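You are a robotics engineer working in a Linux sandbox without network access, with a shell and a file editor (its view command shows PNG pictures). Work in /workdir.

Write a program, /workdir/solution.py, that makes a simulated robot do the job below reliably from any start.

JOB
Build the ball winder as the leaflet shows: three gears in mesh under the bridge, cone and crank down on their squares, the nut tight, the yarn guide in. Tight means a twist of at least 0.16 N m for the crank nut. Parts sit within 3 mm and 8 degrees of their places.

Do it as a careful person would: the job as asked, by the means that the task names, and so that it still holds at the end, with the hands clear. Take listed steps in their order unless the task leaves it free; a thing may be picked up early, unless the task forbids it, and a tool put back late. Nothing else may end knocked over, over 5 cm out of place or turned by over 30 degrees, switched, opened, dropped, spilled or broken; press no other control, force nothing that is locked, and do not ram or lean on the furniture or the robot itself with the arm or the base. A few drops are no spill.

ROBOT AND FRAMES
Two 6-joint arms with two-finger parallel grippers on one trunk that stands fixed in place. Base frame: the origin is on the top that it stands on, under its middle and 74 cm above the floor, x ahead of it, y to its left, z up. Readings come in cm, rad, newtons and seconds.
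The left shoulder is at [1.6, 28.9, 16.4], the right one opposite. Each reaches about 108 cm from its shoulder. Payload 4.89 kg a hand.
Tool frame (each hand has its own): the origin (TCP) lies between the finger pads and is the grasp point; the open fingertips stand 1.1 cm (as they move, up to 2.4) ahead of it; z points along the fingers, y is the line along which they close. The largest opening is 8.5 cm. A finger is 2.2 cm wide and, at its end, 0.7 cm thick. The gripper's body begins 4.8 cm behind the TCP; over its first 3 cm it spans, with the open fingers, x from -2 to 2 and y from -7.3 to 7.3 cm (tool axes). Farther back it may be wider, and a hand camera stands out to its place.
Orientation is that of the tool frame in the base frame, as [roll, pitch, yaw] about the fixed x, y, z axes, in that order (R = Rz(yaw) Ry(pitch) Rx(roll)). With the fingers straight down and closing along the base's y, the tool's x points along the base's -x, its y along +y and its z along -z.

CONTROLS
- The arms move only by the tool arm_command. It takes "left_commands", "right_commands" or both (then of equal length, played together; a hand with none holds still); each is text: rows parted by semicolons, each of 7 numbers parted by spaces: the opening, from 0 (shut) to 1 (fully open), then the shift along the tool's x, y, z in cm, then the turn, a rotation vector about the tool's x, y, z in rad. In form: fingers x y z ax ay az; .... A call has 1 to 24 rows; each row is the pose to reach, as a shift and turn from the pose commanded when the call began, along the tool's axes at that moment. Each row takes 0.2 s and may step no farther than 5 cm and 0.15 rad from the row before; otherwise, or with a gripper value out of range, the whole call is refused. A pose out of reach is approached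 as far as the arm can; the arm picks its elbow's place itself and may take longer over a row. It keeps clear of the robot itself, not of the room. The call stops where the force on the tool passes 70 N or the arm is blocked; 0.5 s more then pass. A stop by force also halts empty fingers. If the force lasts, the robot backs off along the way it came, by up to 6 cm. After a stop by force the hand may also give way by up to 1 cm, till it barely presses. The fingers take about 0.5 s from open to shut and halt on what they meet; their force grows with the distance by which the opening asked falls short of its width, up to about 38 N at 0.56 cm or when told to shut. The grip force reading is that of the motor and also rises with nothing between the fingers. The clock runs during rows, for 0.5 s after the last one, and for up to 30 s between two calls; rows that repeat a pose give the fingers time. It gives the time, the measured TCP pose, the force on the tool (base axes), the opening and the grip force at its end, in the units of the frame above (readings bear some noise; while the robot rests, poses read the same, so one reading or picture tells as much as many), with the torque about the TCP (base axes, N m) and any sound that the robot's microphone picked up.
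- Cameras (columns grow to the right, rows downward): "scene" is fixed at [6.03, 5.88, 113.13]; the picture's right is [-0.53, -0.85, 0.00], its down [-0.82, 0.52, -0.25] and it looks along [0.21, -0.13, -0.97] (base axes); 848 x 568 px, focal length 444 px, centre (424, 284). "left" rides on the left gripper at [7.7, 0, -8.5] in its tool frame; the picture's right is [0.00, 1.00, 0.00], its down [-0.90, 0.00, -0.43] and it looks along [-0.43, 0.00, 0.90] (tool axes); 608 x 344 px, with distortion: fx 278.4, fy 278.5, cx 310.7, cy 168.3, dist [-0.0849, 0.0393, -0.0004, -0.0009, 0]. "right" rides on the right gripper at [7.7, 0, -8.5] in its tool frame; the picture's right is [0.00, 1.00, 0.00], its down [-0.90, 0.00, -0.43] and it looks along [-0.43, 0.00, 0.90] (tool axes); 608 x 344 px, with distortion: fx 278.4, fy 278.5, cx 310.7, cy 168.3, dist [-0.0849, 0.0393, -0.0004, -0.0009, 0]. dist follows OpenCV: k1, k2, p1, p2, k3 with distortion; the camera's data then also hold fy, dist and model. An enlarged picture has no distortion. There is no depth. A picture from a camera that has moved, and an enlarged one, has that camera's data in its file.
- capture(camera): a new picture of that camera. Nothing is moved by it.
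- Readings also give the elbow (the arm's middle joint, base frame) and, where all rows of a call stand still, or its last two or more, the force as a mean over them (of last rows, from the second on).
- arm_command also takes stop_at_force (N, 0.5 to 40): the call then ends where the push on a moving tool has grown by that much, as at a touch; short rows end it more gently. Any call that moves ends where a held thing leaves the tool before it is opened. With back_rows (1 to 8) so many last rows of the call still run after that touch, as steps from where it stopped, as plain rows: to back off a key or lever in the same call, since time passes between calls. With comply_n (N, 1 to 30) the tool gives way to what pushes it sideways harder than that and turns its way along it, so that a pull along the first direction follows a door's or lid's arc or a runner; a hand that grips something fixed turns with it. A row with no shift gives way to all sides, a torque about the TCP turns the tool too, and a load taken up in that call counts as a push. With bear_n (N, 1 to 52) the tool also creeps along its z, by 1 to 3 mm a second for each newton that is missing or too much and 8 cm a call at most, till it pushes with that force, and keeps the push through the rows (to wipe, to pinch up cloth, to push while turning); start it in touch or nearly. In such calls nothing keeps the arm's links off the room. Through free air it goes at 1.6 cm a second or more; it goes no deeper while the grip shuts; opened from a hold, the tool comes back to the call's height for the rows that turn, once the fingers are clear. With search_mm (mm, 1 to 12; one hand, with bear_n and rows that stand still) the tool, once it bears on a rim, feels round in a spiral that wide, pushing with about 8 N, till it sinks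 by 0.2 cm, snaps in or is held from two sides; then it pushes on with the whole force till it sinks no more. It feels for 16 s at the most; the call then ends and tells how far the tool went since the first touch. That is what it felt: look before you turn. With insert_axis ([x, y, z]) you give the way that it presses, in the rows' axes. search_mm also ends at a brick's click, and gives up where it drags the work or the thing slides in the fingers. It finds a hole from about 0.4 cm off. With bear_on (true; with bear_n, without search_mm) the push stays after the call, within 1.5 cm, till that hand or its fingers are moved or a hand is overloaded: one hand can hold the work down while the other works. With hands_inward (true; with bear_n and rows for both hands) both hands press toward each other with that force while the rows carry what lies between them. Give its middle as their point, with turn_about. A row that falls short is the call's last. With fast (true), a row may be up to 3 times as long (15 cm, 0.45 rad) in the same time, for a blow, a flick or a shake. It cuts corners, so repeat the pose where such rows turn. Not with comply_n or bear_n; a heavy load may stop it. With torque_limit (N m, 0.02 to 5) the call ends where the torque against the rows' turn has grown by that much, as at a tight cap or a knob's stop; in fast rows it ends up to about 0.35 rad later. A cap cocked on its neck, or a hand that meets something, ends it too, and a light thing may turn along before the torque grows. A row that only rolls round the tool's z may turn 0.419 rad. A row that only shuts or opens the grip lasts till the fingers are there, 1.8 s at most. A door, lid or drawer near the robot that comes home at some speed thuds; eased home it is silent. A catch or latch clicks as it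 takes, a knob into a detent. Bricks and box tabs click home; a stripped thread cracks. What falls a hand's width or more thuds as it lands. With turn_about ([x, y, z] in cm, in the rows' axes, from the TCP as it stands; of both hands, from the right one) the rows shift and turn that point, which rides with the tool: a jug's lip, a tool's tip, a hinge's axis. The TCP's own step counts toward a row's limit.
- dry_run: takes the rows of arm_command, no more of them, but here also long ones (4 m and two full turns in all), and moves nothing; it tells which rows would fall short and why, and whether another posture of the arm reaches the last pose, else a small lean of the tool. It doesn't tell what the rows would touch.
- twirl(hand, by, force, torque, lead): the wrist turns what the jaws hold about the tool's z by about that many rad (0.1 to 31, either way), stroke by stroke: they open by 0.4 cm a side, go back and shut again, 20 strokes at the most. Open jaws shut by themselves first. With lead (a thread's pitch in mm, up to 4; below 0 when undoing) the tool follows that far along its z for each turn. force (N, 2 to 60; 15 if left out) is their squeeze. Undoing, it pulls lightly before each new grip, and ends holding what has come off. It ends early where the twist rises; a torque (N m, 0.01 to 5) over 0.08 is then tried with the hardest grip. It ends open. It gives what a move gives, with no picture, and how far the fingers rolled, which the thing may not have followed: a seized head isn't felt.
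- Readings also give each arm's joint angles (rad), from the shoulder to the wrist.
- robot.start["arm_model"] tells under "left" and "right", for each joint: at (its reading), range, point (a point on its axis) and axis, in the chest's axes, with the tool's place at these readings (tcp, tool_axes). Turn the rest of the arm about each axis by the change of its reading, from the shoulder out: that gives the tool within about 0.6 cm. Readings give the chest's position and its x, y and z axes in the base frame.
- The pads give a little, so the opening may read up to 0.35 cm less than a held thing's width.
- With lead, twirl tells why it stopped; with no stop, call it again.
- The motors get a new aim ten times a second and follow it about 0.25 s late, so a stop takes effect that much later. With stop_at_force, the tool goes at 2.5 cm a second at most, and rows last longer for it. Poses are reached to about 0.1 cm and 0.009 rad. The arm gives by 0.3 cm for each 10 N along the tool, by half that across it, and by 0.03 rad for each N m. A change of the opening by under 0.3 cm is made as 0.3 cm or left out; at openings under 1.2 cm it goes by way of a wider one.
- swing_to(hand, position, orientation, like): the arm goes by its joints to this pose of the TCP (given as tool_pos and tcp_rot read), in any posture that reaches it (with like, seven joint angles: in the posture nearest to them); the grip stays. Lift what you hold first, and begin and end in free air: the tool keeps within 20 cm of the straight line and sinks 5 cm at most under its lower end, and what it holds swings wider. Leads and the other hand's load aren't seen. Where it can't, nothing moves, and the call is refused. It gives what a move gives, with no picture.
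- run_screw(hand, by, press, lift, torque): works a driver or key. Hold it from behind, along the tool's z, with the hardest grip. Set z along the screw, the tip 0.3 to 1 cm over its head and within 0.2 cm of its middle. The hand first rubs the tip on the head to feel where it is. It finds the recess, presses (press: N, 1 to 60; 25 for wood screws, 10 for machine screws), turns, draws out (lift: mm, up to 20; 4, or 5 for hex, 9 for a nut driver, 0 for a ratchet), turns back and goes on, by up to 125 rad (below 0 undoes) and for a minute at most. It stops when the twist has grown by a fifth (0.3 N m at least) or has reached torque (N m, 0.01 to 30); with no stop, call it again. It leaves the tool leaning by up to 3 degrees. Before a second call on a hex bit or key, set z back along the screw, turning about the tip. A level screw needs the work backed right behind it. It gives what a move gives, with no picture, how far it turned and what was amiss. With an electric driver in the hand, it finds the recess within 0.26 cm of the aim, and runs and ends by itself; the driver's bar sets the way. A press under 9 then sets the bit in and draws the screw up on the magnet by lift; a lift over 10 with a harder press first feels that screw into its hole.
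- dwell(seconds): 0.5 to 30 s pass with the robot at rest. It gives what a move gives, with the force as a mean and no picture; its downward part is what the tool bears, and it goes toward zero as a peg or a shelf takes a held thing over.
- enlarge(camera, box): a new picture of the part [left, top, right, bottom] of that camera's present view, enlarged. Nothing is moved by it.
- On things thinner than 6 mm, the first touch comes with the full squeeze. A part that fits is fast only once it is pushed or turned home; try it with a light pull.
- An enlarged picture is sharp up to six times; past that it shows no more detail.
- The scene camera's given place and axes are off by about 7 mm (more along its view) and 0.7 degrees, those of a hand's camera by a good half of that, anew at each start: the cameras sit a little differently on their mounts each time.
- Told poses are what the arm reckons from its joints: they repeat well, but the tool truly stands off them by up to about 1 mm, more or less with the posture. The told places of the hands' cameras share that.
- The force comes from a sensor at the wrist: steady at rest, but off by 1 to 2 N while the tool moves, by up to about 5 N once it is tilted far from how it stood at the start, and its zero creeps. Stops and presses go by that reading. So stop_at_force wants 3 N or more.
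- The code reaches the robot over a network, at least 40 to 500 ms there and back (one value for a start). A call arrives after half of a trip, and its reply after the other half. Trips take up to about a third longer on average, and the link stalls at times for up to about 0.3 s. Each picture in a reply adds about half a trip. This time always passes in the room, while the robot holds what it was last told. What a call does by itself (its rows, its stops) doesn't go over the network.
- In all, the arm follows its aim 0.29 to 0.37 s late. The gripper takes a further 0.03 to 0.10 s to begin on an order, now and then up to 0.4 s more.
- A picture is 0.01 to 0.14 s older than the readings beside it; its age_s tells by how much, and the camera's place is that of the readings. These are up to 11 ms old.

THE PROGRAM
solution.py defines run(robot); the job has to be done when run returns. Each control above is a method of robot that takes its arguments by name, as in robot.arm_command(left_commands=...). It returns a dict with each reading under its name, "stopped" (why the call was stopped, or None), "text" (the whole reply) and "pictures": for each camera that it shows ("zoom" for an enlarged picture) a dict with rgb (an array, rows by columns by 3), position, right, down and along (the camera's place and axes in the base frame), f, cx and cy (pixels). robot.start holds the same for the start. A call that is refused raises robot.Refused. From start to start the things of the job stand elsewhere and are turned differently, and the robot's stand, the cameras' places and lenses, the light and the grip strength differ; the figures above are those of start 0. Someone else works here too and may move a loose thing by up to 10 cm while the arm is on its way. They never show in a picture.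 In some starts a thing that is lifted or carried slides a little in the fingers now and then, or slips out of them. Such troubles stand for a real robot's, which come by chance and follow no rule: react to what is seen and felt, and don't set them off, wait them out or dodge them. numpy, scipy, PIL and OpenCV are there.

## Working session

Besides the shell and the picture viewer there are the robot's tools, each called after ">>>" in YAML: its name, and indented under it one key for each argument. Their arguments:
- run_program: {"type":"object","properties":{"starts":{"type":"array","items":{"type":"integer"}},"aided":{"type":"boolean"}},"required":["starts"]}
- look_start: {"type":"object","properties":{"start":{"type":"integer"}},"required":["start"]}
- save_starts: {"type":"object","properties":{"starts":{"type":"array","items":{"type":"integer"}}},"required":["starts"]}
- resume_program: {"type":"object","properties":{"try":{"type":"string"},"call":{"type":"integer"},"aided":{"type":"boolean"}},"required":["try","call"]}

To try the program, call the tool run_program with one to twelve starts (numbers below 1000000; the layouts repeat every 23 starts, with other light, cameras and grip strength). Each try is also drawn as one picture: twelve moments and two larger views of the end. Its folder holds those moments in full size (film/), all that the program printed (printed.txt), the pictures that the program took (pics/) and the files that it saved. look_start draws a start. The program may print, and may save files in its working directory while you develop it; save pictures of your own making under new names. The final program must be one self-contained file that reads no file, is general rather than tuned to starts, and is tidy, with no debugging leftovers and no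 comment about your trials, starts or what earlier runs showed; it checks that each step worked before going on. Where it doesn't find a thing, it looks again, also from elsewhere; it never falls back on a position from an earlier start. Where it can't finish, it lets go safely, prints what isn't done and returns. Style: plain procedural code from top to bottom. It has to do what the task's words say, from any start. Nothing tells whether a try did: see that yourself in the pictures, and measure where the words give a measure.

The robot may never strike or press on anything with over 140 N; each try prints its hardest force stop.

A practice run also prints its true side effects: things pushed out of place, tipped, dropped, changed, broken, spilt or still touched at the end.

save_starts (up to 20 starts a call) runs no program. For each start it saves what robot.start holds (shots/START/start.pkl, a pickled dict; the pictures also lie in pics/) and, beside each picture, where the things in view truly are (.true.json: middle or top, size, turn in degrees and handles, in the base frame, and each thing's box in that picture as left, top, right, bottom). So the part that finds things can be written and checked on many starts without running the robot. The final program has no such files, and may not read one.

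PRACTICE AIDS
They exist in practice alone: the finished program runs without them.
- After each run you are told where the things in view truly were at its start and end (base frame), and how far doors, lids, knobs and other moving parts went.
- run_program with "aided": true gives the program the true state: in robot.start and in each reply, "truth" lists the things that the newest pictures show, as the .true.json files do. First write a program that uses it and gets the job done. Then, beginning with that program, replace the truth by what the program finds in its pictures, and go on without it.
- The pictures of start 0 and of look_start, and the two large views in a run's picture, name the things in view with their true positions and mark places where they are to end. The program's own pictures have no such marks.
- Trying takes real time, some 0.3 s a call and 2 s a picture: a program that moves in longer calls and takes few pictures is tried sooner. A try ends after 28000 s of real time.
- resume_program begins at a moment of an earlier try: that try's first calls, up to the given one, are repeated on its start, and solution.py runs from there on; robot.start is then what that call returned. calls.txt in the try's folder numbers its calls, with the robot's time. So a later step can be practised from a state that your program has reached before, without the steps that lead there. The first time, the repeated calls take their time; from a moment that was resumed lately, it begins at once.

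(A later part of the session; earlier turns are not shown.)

```bash
cd /workdir && cat src/c_fit.py src/d_arm.py
```

```text
# ---------------------------------------------------------------- fitting shapes to pictures

def project(shot, points):
    q = apply(inv(shot["pose"]), points)
    return q[..., :2] / np.maximum(q[..., 2:], 0.5) * shot["f"] + (shot["cx"], shot["cy"])


def rays(shot, pixels):
    pixels = np.atleast_2d(pixels)
    way = np.c_[(pixels - (shot["cx"], shot["cy"])) / shot["f"], np.ones(len(pixels))] @ shot["pose"][:3, :3].T
    return way / np.linalg.norm(way, axis=1, keepdims=True)


def on_level(shot, pixels, z):
    way, eye = rays(shot, pixels), shot["pose"][:3, 3]
    return eye + way * ((z - eye[2]) / np.minimum(way[:, 2], -1e-3))[:, None]


def in_picture(shot, uv, border=3):
    height, width = shot["rgb"].shape[:2]
    return ((uv > border) & (uv < (width - 1 - border, height - 1 - border))).all(-1)


def sample(image, uv):
    uv = uv.astype(np.float32)
    return cv2.remap(image, uv[..., 0], uv[..., 1], cv2.INTER_LINEAR, borderMode=cv2.BORDER_REPLICATE)


def visible_edges(shape, T, shot, others=(), most=700):
    """Edge points of the shape that this picture can show: place, tangent and weight, in the shape's frame."""
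    eye = apply(inv(T), shot["pose"][:3, 3])
    f1, f2 = shape["n1"] @ eye > shape["level1"], shape["n2"] @ eye > shape["level2"]
    keep = np.nonzero((f1 != f2) | (f1 & shape["sharp"]))[0]
    keep = keep[in_picture(shot, project(shot, apply(T, shape["point"][keep])))]
    stride = 1 + len(keep) // (2 * most)
    keep = keep[::stride]
    if len(keep):
        hiding = shape["planes"] + move_planes(inv(T), [*others, *shot["hiding"]])
        keep = keep[~crosses(hiding, shape["lifted"][keep], eye[None])]
    return shape["point"][keep], shape["tangent"][keep], (shape["weight"] * np.where(f1 & f2, 0.5, 1.0))[keep] * stride


def edge_profiles(shot, points, tangents, reach):
    """The change of colour across each edge point, for steps of one pixel out to the reach."""
    uv = project(shot, points)
    along = project(shot, points + 0.01 * tangents) - uv
    along /= np.linalg.norm(along, axis=1, keepdims=True) + 1e-12
    across = np.c_[-along[:, 1], along[:, 0]]
    line = uv[:, None] + np.arange(-reach - 2, reach + 3)[:, None] * across[:, None]
    colour = sum(sample(shot["lab"], line + s * along[:, None]) for s in (-1.5, 0, 1.5)) / 3
    return np.linalg.norm(colour[:, 2:] - colour[:, :-2], axis=2) / 2, across


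def match_edges(shot, points, tangents, reach):
    """For each edge point: the way across it, the offset of the picture's edge in pixels, and how clear that is."""
    slope, across = edge_profiles(shot, points, tangents, reach)
    inner, steps = slope[:, 1:-1], np.arange(-reach, reach + 1)
    peak = (inner >= slope[:, :-2]) & (inner > slope[:, 2:])
    merit = peak * inner / (inner + 4.0) * np.exp(-1.5 * (steps / reach) ** 2)
    k, n = merit.argmax(1), np.arange(len(points))
    a, b, c = slope[n, k], slope[n, k + 1], slope[n, k + 2]
    offset = steps[k] + 0.5 * (a - c) / np.minimum(a - 2 * b + c, -1e-6)
    return across, np.clip(offset, -reach, reach), peak[n, k] * b ** 2 / (b ** 2 + 6.0)


def edge_equations(shot, T, edges, reach, centre):
    """Weighted equations for a small move of the shape (a shift, and a turn about centre), in pixels."""
    points, tangents = apply(T, edges[0]), edges[1] @ T[:3, :3].T
    across, offset, clear = match_edges(shot, points, tangents, reach)
    q = apply(inv(shot["pose"]), points)
    way = np.c_[across, -(across * q[:, :2]).sum(1) / q[:, 2]] * (shot["f"] / q[:, 2:]) @ shot["pose"][:3, :3].T
    weight = np.sqrt(edges[2] * clear / (1 + (offset / (0.35 * reach)) ** 2))
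    return np.c_[way, np.cross(points - centre, way)] * weight[:, None], offset * weight


def edge_support(shape, T, shots, others=()):
    """The share of the shape's visible edges that the pictures bear out, from 0 to 1; each direction counts alike."""
    found, total = np.zeros(4), np.full(4, 1e-9)
    for shot in shots:
        points, tangents, weight = visible_edges(shape, T, shot, others)
        if len(points):
            across, offset, clear = match_edges(shot, apply(T, points), tangents @ T[:3, :3].T, 4)
            along = project(shot, apply(T, shape["middle"] + np.array([(0, 0, 0), shape["longest"]])))
            way = np.arctan2(*across.T) - np.arctan2(*(along[1] - along[0]))
            way = np.round(way * 4 / np.pi).astype(int) % 4
            found += np.bincount(way, weight * clear * np.exp(-(offset / 1.5) ** 2), 4)
            total += np.bincount(way, weight, 4)
    return np.exp(np.average(np.log(found / total + 0.05), weights=total / (total + 0.1 * total.sum()))) - 0.05


def edge_evidence(shape, T, shots, others):
    """How much of the pictures' edges the shape accounts for, less what it claims in vain."""
    evidence = 0.0
    for shot in shots:
        points, tangents, weight = visible_edges(shape, T, shot, others, 2000)
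        if len(points):
            _, offset, clear = match_edges(shot, apply(T, points), tangents @ T[:3, :3].T, 4)
            side = 0.25 * shot["f"] / np.linalg.norm(shot["pose"][:3, 3] - (0, 0, 3) - T[:3, 3] * (1, 1, 0))
            _, tile = np.unique(project(shot, apply(T, points)) // side, axis=0, return_inverse=True)
            met = np.zeros(tile.max() + 1)
            np.maximum.at(met, tile.ravel(), clear * np.exp(-(offset / 1.5) ** 2))
            evidence += (met - 0.3).sum()
    return evidence


def moved(T, step, centre):
    return pose(centre) @ from_vector(step) @ pose(-centre) @ T


def fit_edges(shape, T, shots, slack=(0.2, 0.1, 0.05), stiff=(0, 0, 0, 0, 0, 0), others=()):
    """Move the shape until its edges lie on those of the pictures; stiff holds back single ways of moving."""
    gone, stiff = np.zeros(6), np.array(stiff, float)
    for reach_cm in slack:
        edges = [visible_edges(shape, T, shot, others) for shot in shots]
        for _ in range(3):
            centre = apply(T, shape["middle"])
            A, b = [np.diag(stiff), np.diag([8.0] * 3 + [15.0] * 3)], [-stiff * gone, np.zeros(6)]
            for shot, seen in zip(shots, edges):
                if len(seen[0]):
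                    reach = max(3, int(reach_cm * shot["f"] / np.linalg.norm(centre - shot["pose"][:3, 3]) + 0.5))
                    rows, offsets = edge_equations(shot, T, seen, reach, centre)
                    A.append(rows)
                    b.append(offsets)
            step = np.linalg.lstsq(np.vstack(A), np.concatenate(b), rcond=None)[0]
            T, gone = moved(T, step, centre), gone + step
    return T


def edge_ways(shot, T, points, tangents):
    """Which of eight directions lies across each of these edge points in the picture, and its pixels to the cm."""
    along = (project(shot, apply(T, points + 0.01 * tangents)) - project(shot, apply(T, points))) / 0.01
    return np.round(np.arctan2(along[:, 0], -along[:, 1]) * 8 / np.pi).astype(int) % 8, np.hypot(*along.T)


def edge_fields(shot, scale):
    """For eight directions, how much each pixel of the shrunk picture looks like an edge across that direction.

    The edges of the things that the picture is known to show are left out."""
    lab = cv2.resize(shot["lab"], None, fx=scale, fy=scale, interpolation=cv2.INTER_AREA)
    gx, gy = cv2.Sobel(lab, -1, 1, 0) / 8, cv2.Sobel(lab, -1, 0, 1) / 8
    total, known, fields = (gx ** 2 + gy ** 2).sum(2) + 1e-6, np.zeros((8, *lab.shape[:2]), np.uint8), []
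    for shape, T, others in shot.get("known", ()):
        points, tangents, _ = visible_edges(shape, T, shot, others, 5000)
        u, v = np.minimum((project(shot, apply(T, points)) + 0.5) * scale, np.array(lab.shape[1::-1]) - 1).astype(int).T
        known[(edge_ways(shot, T, points, tangents)[0] + np.array([[-1], [0], [1]])) % 8, v, u] = 1
    crest = total / (total + 8) * np.minimum(1, 2.5 * total / cv2.dilate(total, np.ones((3, 3)))) ** 2
    for a, explained in zip(np.arange(8) * np.pi / 8, known):
        field = crest * (((gx * np.cos(a) + gy * np.sin(a)) ** 2).sum(2) / total) ** 3
        field = np.where(cv2.dilate(explained, np.ones((3, 3))), 0.25 * field, field)
        fields.append(np.pad(cv2.GaussianBlur(field.astype(np.float32), (0, 0), 0.6), 1))
    return np.array(fields)


def best_matches(shape, guesses, shot, radius, step, others=(), ways=np.eye(3)[:2], levels=(0.0,)):
    """Slide each guess along two ways, also raised by the levels, and rate how its edges meet those of the picture.

    Gives each one's best place as (rating, pose), the best first."""
    line = np.arange(-round(radius / step), round(radius / step) + 1) * step
    grid = np.array([(a, b) for a in line for b in line if np.hypot(a, b) <= radius + step / 2]) @ ways
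    middle, eye = apply(guesses[0], shape["middle"]), shot["pose"][:3, 3]
    fine = min(1.3 / step, shot["f"] / np.linalg.norm(middle - eye))
    scale = fine * np.linalg.norm(middle - eye) / shot["f"]
    field = edge_fields(shot, scale)
    busy = cv2.GaussianBlur(field.sum(0), (0, 0), 0.18 * shape["size"] * fine)
    grid = grid[np.argsort(-sample(busy, project(shot, middle + grid)[None] * scale + 1)[0])[:2500]]
    grid = np.vstack([grid + (eye - middle - grid) * level / max(1.0, eye[2] - middle[2]) for level in levels])
    offsets, found = np.float32(grid @ shot["pose"][:3, :3]).T[..., None], []
    for T in guesses:
        points, tangents, weight = visible_edges(shape, T, shot, others, 80)
        x, y, z = np.float32(apply(inv(shot["pose"]) @ T, points)).T[:, None] + offsets
        zoom = np.float32(scale * shot["f"]) / np.maximum(z, 0.5)
        u = np.clip(x * zoom + np.float32((shot["cx"] + 0.5) * scale + 1), 0, field.shape[2] - 1).astype(np.int32)
        v = np.clip(y * zoom + np.float32((shot["cy"] + 0.5) * scale + 1), 0, field.shape[1] - 1).astype(np.int32)
        way, length = edge_ways(shot, T, points, tangents)
        weight = np.float32(weight * length * scale / fine)
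        met = field.take((np.int32(way) * field.shape[1] + v) * field.shape[2] + u) @ weight
        found.append((met.max(), weight.sum(), pose(grid[met.argmax()]) @ T))
    usual = max(total for _, total, _ in found) + 4 * shape["size"]
    return sorted(((2 * met / (total + usual), T) for met, total, T in found), key=lambda match: -match[0])


# ---------------------------------------------------------------- the arms

HANDS = ("left", "right")
SIDE = dict(left=1.0, right=-1.0)
OTHER = dict(left="right", right="left")
WIDEST = 8.5
CAMERA = pose((7.7, 0, -8.5), np.array([[0, -0.9028, -0.43], [1, 0, 0], [0, -0.43, 0.9028]]))


def down(yaw=0.0, lean=0.0):
    """Fingers down. At yaw 0 the camera is on the robot's side; a lean swings the fingers toward the camera."""
    return spin(yaw) @ turn((0, 1, 0), 180 + lean)


def tool_pose(cell, hand):
    now = cell["now"]
    return pose(now[hand + "_tool_pos"], Rotation.from_euler("xyz", now[hand + "_tcp_rot"]).as_matrix())


def read_arm(start, hand):
    model, chest = start["arm_model"][hand], np.array(start["chest position"])
    real = [k for k, (low, high) in enumerate(model["range"]) if high > low]
    axes = Rotation.from_matrix(np.array(model["tool_axes"]).T).as_matrix()
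    return dict(real=real, at=np.array(model["at"])[real], range=np.array(model["range"])[real],
                point=np.array(model["point"])[real] + chest, axis=np.array([unit(model["axis"][k]) for k in real]),
                tool=pose(model["tcp"] + chest, axes))


def forward(arm, angles):
    """The tool's pose at these joint angles, and a point on each joint's axis and its direction."""
    R, t, points, axes = np.eye(3), np.zeros(3), [], []
    for point, axis, change in zip(arm["point"], arm["axis"], angles - arm["at"]):
        points.append(R @ point + t)
        axes.append(R @ axis)
        R = R @ cv2.Rodrigues(axis * change)[0]
        t = points[-1] - R @ point
    return pose(t, R) @ arm["tool"], np.array(points), np.array(axes)


def joints_for(arm, goal, seed=None):
    """Joint angles that put the tool at the goal, in the arm's usual posture; None where there are none."""
    angles = np.array(arm["at"] if seed is None else seed)
    for _ in range(30):
        T, points, axes = forward(arm, angles)
        wrist = apply(T, (0, 0, -24.0))
        error = np.r_[(apply(goal, (0, 0, -24.0)) - wrist) / 30, np.cross(T[:3, 2], goal[:3, 2])]
        if np.abs(error).max() < 1e-4:
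            roll = np.radians(heading(inv(T) @ goal)) * np.sign(axes[5] @ T[:3, 2])
            angles[5] = wrap(angles[5] + roll, 2 * np.pi)
            inside = (angles > arm["range"][:, 0] + 0.06) & (angles < arm["range"][:, 1] - 0.06)
            return angles if inside.all() and angles[4] > 0.3 else None
        across = axes[:5] - np.outer(axes[:5] @ T[:3, 2], T[:3, 2])
        rates = np.c_[np.cross(axes[:5], wrist - points[:5]) / 30, across]
        step = np.linalg.solve(rates @ rates.T + 1e-4 * np.eye(5), rates @ error)
        angles[:5] += step * min(1.0, 0.35 / np.abs(step).max())
    return None


def links_of(arm, angles):
    """The arm's links from its foot to the gripper's body: both ends and the radius of each."""
    T, p, axes = forward(arm, angles)
    side = axes[1]
    return [(p[0] * (1, 1, 0), p[0] + 2 * UP, 6.0), (p[0], p[1] + 2 * side, 6.0), (p[1], p[2] + 13.1 * side, 5.0),
            (p[2] + 2 * side, p[2] + 14 * side, 5.5), (p[2], p[3], 3.8), (p[3] - 2 * side, p[4], 4.0),
            (p[4], p[5], 4.0), (p[5], apply(T, (0, 0, -9)), 4.0)]


def between(a, b, part):
    return a @ from_vector(to_vector(inv(a) @ b) * part)


def in_steps(start, goals, length=4.6, angle=0.135):
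    """The poses along straight lines through the goals, no farther apart than this."""
    steps = []
    for goal in goals:
        v = to_vector(inv(start) @ goal)
        n = int(max(1, np.ceil(np.linalg.norm(v[:3]) / length), np.ceil(np.linalg.norm(v[3:]) / angle)))
        steps += [start @ from_vector(v * k / n) for k in range(1, n + 1)]
        start = goal
    return steps


def as_rows(start, poses):
    """The poses as shifts and turns from the start; a turn may run on past half a round."""
    rows = [np.zeros(6)]
    for T in poses:
        v = to_vector(inv(start) @ T)
        rows.append(min(v, v - np.r_[0, 0, 0, 2 * np.pi * unit(v[3:])], key=lambda w: np.linalg.norm(w - rows[-1])))
    return np.array(rows)


def as_commands(hand, rows, width):
    return {hand + "_commands": ";".join(" ".join("%.4f" % v for v in (min(1, width / WIDEST), *row)) for row in rows)}


def take_reply(cell, hand, reply, aimed=None):
    """Keep the readings. The commanded pose is followed as long as the measured one stays with it."""
    cell["now"], cell["moved"] = reply, True
    at = tool_pose(cell, hand)
    off = np.ones(6) if aimed is None or reply["stopped"] else np.abs(to_vector(inv(aimed) @ at))
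    cell["aim"][hand] = between(aimed, at, 0.4) if off[:3].max() < 0.1 and off[3:].max() < 0.01 else at
    return reply


def move(cell, hand, goals, width=None, length=4.6, **options):
    """Move the tool along straight lines through the goals. Tells whether it went all the way."""
    if width is not None:
        cell["width"][hand] = min(width, WIDEST)
    steps = in_steps(cell["aim"][hand], goals, length)
    while steps:
        rows = as_rows(cell["aim"][hand], steps[:24])
        change = np.diff(rows, axis=0)
        fits = (np.linalg.norm(change[:, :3], axis=1) < 4.99) & (np.linalg.norm(change[:, 3:], axis=1) < 0.149)
        count = int(np.cumprod(fits).sum())
        if count == 0:
            return False
        commands = as_commands(hand, rows[1:count + 1], cell["width"][hand])
        if take_reply(cell, hand, cell["robot"].arm_command(**commands, **options), steps[count - 1])["stopped"]:
            return False
        steps = steps[count:]
    return np.linalg.norm(tool_pose(cell, hand)[:3, 3] - goals[-1][:3, 3]) < 0.5
```

```bash
cd /workdir && cat src/e_room.py src/f_find.py
```

```text
# ---------------------------------------------------------------- room to move in

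def tips_ahead(width):
    """How far the fingertips stand ahead of the TCP at this opening."""
    return np.sqrt(5.75 ** 2 - (width / 2 - 0.55) ** 2) - 3.3


@lru_cache(maxsize=None)
def hand_shape(width):
    tip, gap = tips_ahead(width), width / 2
    finger = [(1.1, gap, gap + 0.7, tip), (1.1, gap, gap + 1.35, tip - 0.7), (1.1, gap, gap + 1.35, tip - 3.8)]
    links = [(1.4, gap, gap + 1.5, tip - 3.4), (2.0, gap, gap + 2.9, tip - 4.5), (2.0, 1.0, max(6.3, gap + 3), -7.0),
             (2.0, 1.0, max(6.3, gap + 3), -9.0)]
    solids = [np.vstack([rect(x, (outer - inner) / 2, z, 0, side * (outer + inner) / 2) for x, inner, outer, z in part])
              for part in (finger, links) for side in (1, -1)]
    solids += [block(2.0, 3.8, -8.0, -4.8), lathe([(3.9, -7.8), (4.5, -15.0), (4.5, -19.0)], n=12),
               block(1.3, 1.8, -12.8, -8.2, -5.0), block(3.0, 1.0, -14.0, -11.5, 6.0),
               block(1.9, 2.2, -12.5, -7.6, 8.6)]
    return make_shape(solids, spacing=0.8)


def furniture(cell):
    """The table, the feet of the arms, the camera's mast, and the ground behind the board where the leaflet leans."""
    solids = [block(200, 200, -10, 0), lathe([(5.2, -1), (5.2, 90)], n=12), block(4.5, 3.2, 6, 12, 4.5)]
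    solids += [lathe([(7.8, -1), (7.8, 3), (6.6, 9), (6.6, 23)], *cell["arm"][hand]["point"][0][:2], 16) for hand in HANDS]
    if "board" in cell["at"]:
        solids.append(apply(cell["at"]["board"], np.vstack([rect(11, 27, -1, 28.2), rect(7, 27, 27.5, 32.2)])))
    return [planes_of(points) for points in solids]


def gap_between(shape, T, other, U):
    """About the distance between two things (below 0: they overlap); 3 stands for any wider one."""
    gap = 3.0
    for a, b, relative in ((shape, other, inv(U) @ T), (other, shape, inv(T) @ U)):
        points = apply(relative, a["skin"])
        points = points[((points > b["corners"].min(0) - 3) & (points < b["corners"].max(0) + 3)).all(1)]
        if len(points):
            gap = min(gap, clearance(b["bulk"], points).min())
    return gap


def room_around(cell, shape, T, skip=()):
    gaps = [gap_between(shape, T, SHAPES[name], U) for name, U in cell["at"].items() if name not in skip]
    return min([clearance(cell["furniture"], apply(T, shape["skin"])).min(), *gaps])


def room_for_hand(cell, hand, T, width, skip=()):
    """The free room around the hand at this pose, around its wrist and around what it holds."""
    name, grip = cell["held"].get(hand, (None, None))
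    room = room_around(cell, hand_shape(round(width, 1)), T, (name, *skip))
    room = min(room, clearance(cell["furniture"], apply(T, [(0, 0, -24)]))[0] - 6)
    return min(room, room_around(cell, SHAPES[name], T @ grip, (name, *skip))) if name else room


def sight_blocks(cell, shots, name):
    """The other things that may stand between the cameras and this one."""
    things = dict(cell["at"], **{held: tool_pose(cell, hand) @ grip for hand, (held, grip) in cell["held"].items()})
    return [planes for other, U in things.items() if other != name
            and any(in_picture(s, project(s, apply(U, SHAPES[other]["skin"]))).any() for s in shots)
            for planes in move_planes(U, SHAPES[other]["bulk"][other == "board":])] + cell["furniture"][1:]


def resting(cell, name, spot, R):
    """The pose of a thing that is turned like R and lies on the board or the table with its middle over the spot."""
    shape, R = SHAPES[name], R[:3, :3]
    T = pose(np.r_[spot[:2], 0] - R @ shape["middle"], R)
    if name in ("board", "base"):
        return pose((*T[:2, 3], 0), R)
    corners = apply(T, shape["corners"])
    over = np.abs(apply(inv(cell["at"]["board"]), corners)[:, :2]) < (16, 41) if "board" in cell["at"] else [[True]]
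    return shift(0, 0, (BOARD_TOP * np.all(over, 1) - corners[:, 2]).max()) @ T


def joints_now(cell, hand):
    return np.array(cell["now"][hand + "_joint angles"])[cell["arm"][hand]["real"]]


def balls_of(arm, angles):
    """Balls (x, y, z, radius) that fill the arm, eight to a link, and its hand."""
    ends = np.array([[(*a, radius), (*b, radius)] for a, b, radius in links_of(arm, angles)])
    skin = apply(forward(arm, angles)[0], hand_shape(5.0)["skin"][::6])
    return np.vstack([*np.linspace(ends[:, 0], ends[:, 1], 8, axis=1), np.c_[skin, np.zeros(len(skin))]])


def parking(hand):
    return shift(48, SIDE[hand] * 35, 42) @ down()


def elbow_room(cell, hand, angles, other=None):
    """How far the arm stays from its own foot and upper arm, the mast, and the other arm (parked, if not given)."""
    own = balls_of(cell["arm"][hand], angles)
    other = cell["parked"][OTHER[hand]] if other is None else other
    pairs = (own[40:], own[:24]), (own[16:], np.vstack([np.linspace((0, 0, 0, 5), (0, 0, 80, 5), 20), other]))
    return min((cdist(a[:, :3], b[:, :3]) - a[:, 3:] - b[:, 3]).min() for a, b in pairs)


def awkward(cell, hand, T):
    """A cost for the arm's posture at this pose; infinite where it is out of reach."""
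    angles = joints_for(cell["arm"][hand], T) if T[2, 2] < -0.4 else None
    room = -1.0 if angles is None else elbow_room(cell, hand, angles)
    if room < 2.5:
        return np.inf
    return (angle_between(T[:3, 2], -UP) / 15 + abs(angles[5]) / 1.5 + 2 * max(0, 4.5 - room) ** 2
            + 8 * max(0, angles[2] - 2.6) + 8 * max(0, 0.9 - angles[2]))


def in_reach(cell, hand, path):
    """Asks the robot whether the arm can follow this path without meeting itself."""
    rows = as_rows(cell["aim"][hand], path)[np.unique(np.linspace(1, len(path), 24).round().astype(int))]
    try:
        return "short" not in cell["robot"].dry_run(**as_commands(hand, rows, cell["width"][hand]))["text"]
    except cell["robot"].Refused:
        return False


def by_joints(arm, a, b):
    """The poses that the tool passes when the joints turn evenly from a to b; None where one is out of reach."""
    first, last, path = joints_for(arm, a), joints_for(arm, b), [a]
    if first is None or last is None:
        return None
    count = int(np.abs(last - first).max() / 0.01) + 1
    for k in range(1, count):
        T = forward(arm, first + (last - first) * k / count)[0]
        step = to_vector(inv(path[-1]) @ T)
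        if np.linalg.norm(step[:3]) > 3.8 or np.linalg.norm(step[3:]) > 0.11:
            path.append(T)
    return [*path, b]


def ways_between(arm, start, goal):
    """Paths from start to goal, the lowest and plainest first: out, up, over by the joints, down and in."""
    ends = [(T, T @ shift(0, 0, -6), shift(*12 * unit((38, 0) - T[:2, 3]), 3) @ T) for T in (start, goal)]
    for (first, last), height in product(product(*ends), (0, 10, 13, 16, 19, 23, 28, 34)):
        if not 0 < height <= min(first[2, 3], last[2, 3]):
            over = by_joints(arm, *(shift(0, 0, max(0, height - T[2, 3])) @ T for T in (first, last)))
            if over:
                path = [start, first, *over, last, goal]
                yield [T for before, T in zip(path, path[1:]) if np.abs(T - before).max() > 1e-6] or [goal]


def arm_room(cell, hand, poses):
    """The arm's elbow room at each of these poses in turn, with the other arm as it stands."""
    angles, other = joints_now(cell, hand), balls_of(cell["arm"][OTHER[hand]], joints_now(cell, OTHER[hand]))
    for T in poses:
        angles = joints_for(cell["arm"][hand], T, angles)
        yield -np.inf if angles is None else elbow_room(cell, hand, angles, other)


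def route(cell, hand, goal, width, then=()):
    """A free way to the goal from which the arm can go on through the further poses. None where there is none."""
    start, asked = cell["aim"][hand], 0
    around = min(room_for_hand(cell, hand, T, width) for T in (start, goal))
    inner = min(arm_room(cell, hand, (start, goal)))
    for wish, elbow in ((min(1.5, around - 0.2), min(3.5, inner - 0.2)), (min(0.5, around - 0.1), min(2.0, inner - 0.5))):
        for path in ways_between(cell["arm"][hand], start, goal):
            if (asked < 6 and all(room >= elbow for room in arm_room(cell, hand, in_steps(start, path)))
                    and all(room_for_hand(cell, hand, T, width) >= wish for T in in_steps(start, path, 1.5, 0.1))):
                if in_reach(cell, hand, in_steps(start, [*path, *then])):
                    return path
                asked += 1
    return None


def travel(cell, hand, goal, width=None, then=()):
    """Park the other hand and take this one to the goal. Tells whether it got there."""
    park(cell, OTHER[hand])
    wide = cell["now"][hand + "_width"] if hand in cell["held"] else max(cell["width"][hand], width or 0)
    path = route(cell, hand, goal, wide, then)
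    return path is not None and move(cell, hand, path, width, 2.5 if hand in cell["held"] else 4.6)


def park(cell, hand):
    if np.abs(cell["aim"][hand] - parking(hand)).max() > 0.5:
        path = route(cell, hand, parking(hand), cell["now"][hand + "_width"])
        if path:
            move(cell, hand, path)


# ---------------------------------------------------------------- finding things

# For each thing: the way in Lab in which its colour stands out, by about how much, and its breadth in cm.
LOOKS = dict(base=((-0.5, -1, -0.4), 20, 9), large=((-0.2, 1, 0), 35, 7), idler=((0, 0, 1), 25, 5),
             small=((-0.2, 0, -1), 40, 3.5), bridge=((0.2, 0.6, 0.8), 10, 5), cone=((1, -0.1, -0.8), 12, 8),
             crank=((-1, 0.5, -0.1), 22, 3.5), nut=((-1, -0.2, -0.4), 28, 2.8), guide=((-0.1, 0.6, 0.8), 10, 2.8))
PALE = ("bridge", "cone", "guide")
# After how many degrees about its own axis a thing looks alike, the steps in which to try that turn while it stands
# and while it leans, and in how many directions to lean it.
REPEATS = dict(base=(360, 4, 4, 1), large=(15, 5, 7.5, 30), idler=(20, 5, 10, 24), small=(36, 9, 12, 24),
               bridge=(360, 4, 5, 10), cone=(1, 1, 1, 48), crank=(360, 10, 12, 12), nut=(22.5, 11.25, 11.25, 24),
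               guide=(180, 15, 45, 48))
LEANS = (12, 24, 36, 50, 65, 80, 90, 105, 120, 135, 150, 165)
FLAT = (0, 0, 1e5, 1e6, 1e6, 0)
GRID = np.stack(np.broadcast_arrays(*np.meshgrid(np.arange(2, 66, 0.4), np.arange(-62, 62, 0.4)), 2.0), -1)


def new_shot(cell, picture, hand):
    axes = Rotation.from_matrix(np.array([picture[k] for k in ("right", "down", "along")]).T).as_matrix()
    told, lab = pose(picture["position"], axes), cv2.cvtColor(picture["rgb"].astype(np.float32) / 255, cv2.COLOR_RGB2Lab)
    shot = dict(rgb=picture["rgb"], lab=cv2.GaussianBlur(lab, (0, 0), 0.8), f=picture["f"], cx=picture["cx"],
                cy=picture["cy"], hand=hand, tool=tool_pose(cell, hand), told=told, pose=told @ cell["mount"][hand])
    fingers = hand_shape(round(cell["now"][hand + "_width"], 1))["bulk"][:5]
    links = [grown(link[:2], link[2]) for h in HANDS for link in links_of(cell["arm"][h], joints_now(cell, h))[1:3]]
    links = [planes_of(points) for points in links if in_picture(shot, project(shot, points)).any()]
    return dict(shot, hiding=move_planes(shot["tool"], fingers) + links)


def guesses_at(cell, name, spot, leans):
    """Poses in which the thing may lie at this spot with these leans. The bridge looks alike from both sides."""
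    period, fine, coarse, count = REPEATS[name]
    guesses = []
    for lean in (lean for lean in leans if lean <= 90 or name != "bridge"):
        ways = np.linspace(0, 2 * np.pi, 1 + int(count * np.sin(np.radians(lean)) + 0.5), endpoint=False)
        raised = shift(0, 0, 0 if lean else dict(bridge=0.8, guide=0.4).get(name, 0))
        guesses += [raised @ resting(cell, name, spot, turn((np.cos(a), np.sin(a), 0), lean) @ spin(yaw))
                    for a, yaw in product(ways, np.arange(0, period, coarse if lean % 180 else fine))]
    return guesses


def in_shadow(solids, shot):
    """Which places of the search grid the picture shows with one of the solids before them or just behind."""
    eye, hidden = shot["pose"][:3, 3], np.zeros(GRID.shape[:2], bool)
    floor = eye + (GRID - eye) * eye[2] / (eye[2] - GRID[0, 0, 2])
    for row in range(0, len(GRID), 10):
        ends = floor[row:row + 10].reshape(-1, 3)
        hidden[row:row + 10] = crosses([p - (0, 0, 0, 0.3) for p in solids], ends, eye[None]).reshape(-1, GRID.shape[1])
    return hidden


def peaks(contrast, free, breadth, count):
    peak = free & (contrast > 0.25) & (contrast == cv2.dilate(contrast, np.ones((int(breadth * 4) + 1,) * 2)))
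    return list(GRID[peak][np.argsort(-contrast[peak])[:count]])


def likely_spots(cell, name, shot):
    """Places where the picture has a patch of about this thing's colour and breadth, or a knot of unknown edges."""
    way, usual, breadth = LOOKS[name]
    uv, known = project(shot, GRID), np.zeros(shot["rgb"].shape[:2], np.uint8)
    if "free" not in shot:
        shot["free"] = in_picture(shot, uv) & ~in_shadow(shot["hiding"] + cell["furniture"][1:], shot)
    for other, T in cell["at"].items():
        known |= silhouette(SHAPES[other], T, shot) if other not in (name, "board") else 0
    free = shot["free"] & (sample(cv2.dilate(known, np.ones((5, 5))), uv) == 0)
    if not free.any():
        return []
    value = sample(shot["lab"], uv) @ unit(way).astype(np.float32)
    value = np.where(free, value - np.median(value[free]), 0) + 128
    around = cv2.medianBlur(np.clip(value, 0, 255).astype(np.uint8), int(breadth * 4) * 2 + 1)
    contrast = cv2.GaussianBlur((value - around) * free, (0, 0), breadth * 0.55) / usual
    spots = peaks(contrast, free, breadth, 7 if breadth < 5 else 2)
    if name in PALE:
        steep = sum((cv2.Sobel(shot["lab"], -1, *way) / 8) ** 2 for way in ((1, 0), (0, 1))).sum(2)
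        edges = sample(cv2.GaussianBlur(steep / (steep + 8), (0, 0), 1.2), uv)
        free = cv2.erode(np.uint8(free), np.ones((5, 5))) > 0
        spots += peaks(cv2.GaussianBlur(edges * free, (0, 0), breadth * 1.0) / 0.4, free, breadth, 5)
    return spots


def silhouette(shape, T, shot):
    mask = np.zeros(shot["rgb"].shape[:2], np.uint8)
    for lump in shape["lumps"]:
        outline = cv2.convexHull(np.round(project(shot, apply(T, lump)) * 8).astype(np.int32))
        cv2.fillConvexPoly(mask, outline, 1, shift=3)
    return mask


def standing_out(name, T, shot):
    """How well the colours inside and around the thing's outline bear it out, from 0 to 1."""
    way, usual, _ = LOOKS[name]
    mask = silhouette(SHAPES[name], T, shot)
    band = 0.3 * shot["f"] / np.linalg.norm(T[:3, 3] - shot["pose"][:3, 3])
    away = cv2.distanceTransform(1 - mask, cv2.DIST_L2, 3)
    inside, outside = shot["lab"][mask > 0], shot["lab"][(away > band) & (away < 3 * band)]
    if len(inside) < 30 or len(outside) < 30:
        return 0.0
    step = np.median(inside, 0) - np.median(outside, 0)
    cut = (np.median(outside, 0) + step / 2) @ unit(way)
    sorted_right = (inside @ unit(way) > cut).mean() + (outside @ unit(way) < cut).mean() - 1
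    return max(0.0, sorted_right) * np.clip(step @ unit(way) / usual, 0, 1) * max(0.0, unit(step) @ unit(way)) ** 2


def sightings(cell, name, shots):
    """Where the wide pictures may show this thing: (merit, pose), the likeliest first."""
    shape, seen = SHAPES[name], []
    for shot in shots:
        others = sight_blocks(cell, [shot], name)
        for spot in likely_spots(cell, name, shot):
            radius = dict(base=9.0, bridge=8.0, cone=4.0, crank=3.5, guide=3.5).get(name, 2.0)
            guesses = guesses_at(cell, name, spot, [0])
            rating, T = best_matches(shape, guesses, shot, radius, max(0.25, radius / 14), others)[0]
            seen.append((rating * max(standing_out(name, T, shot), rating * (name in PALE)), T))
    places = []
    for merit, T in sorted(seen, key=lambda sighting: -sighting[0]):
        same = [place for place in places
                if np.linalg.norm((apply(place[1], shape["middle"]) - apply(T, shape["middle"]))[:2]) < 3]
        if same:
            same[0][0] += 0.2 * merit
        else:
            places.append([merit, T])
    return sorted(places, key=lambda place: -place[0])


def find_board(cell, shots):
    """The board is the big sheet under the winder's base."""
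    shape, best = SHAPES["board"], []
    for shot in shots:
        guesses = [pose(cell["at"]["base"][:3, 3]) @ spin(yaw) @ shift(8) for yaw in range(-12, 13, 2)]
        best.append(best_matches(shape, guesses, shot, 12, 0.5, cell["furniture"][1:])[0][1])
    fits = [fit_edges(shape, T, shots, (0.8, 0.4), FLAT, cell["furniture"][1:]) for T in best]
    return max(fits, key=lambda T: edge_support(shape, T, shots, cell["furniture"][1:]))
```

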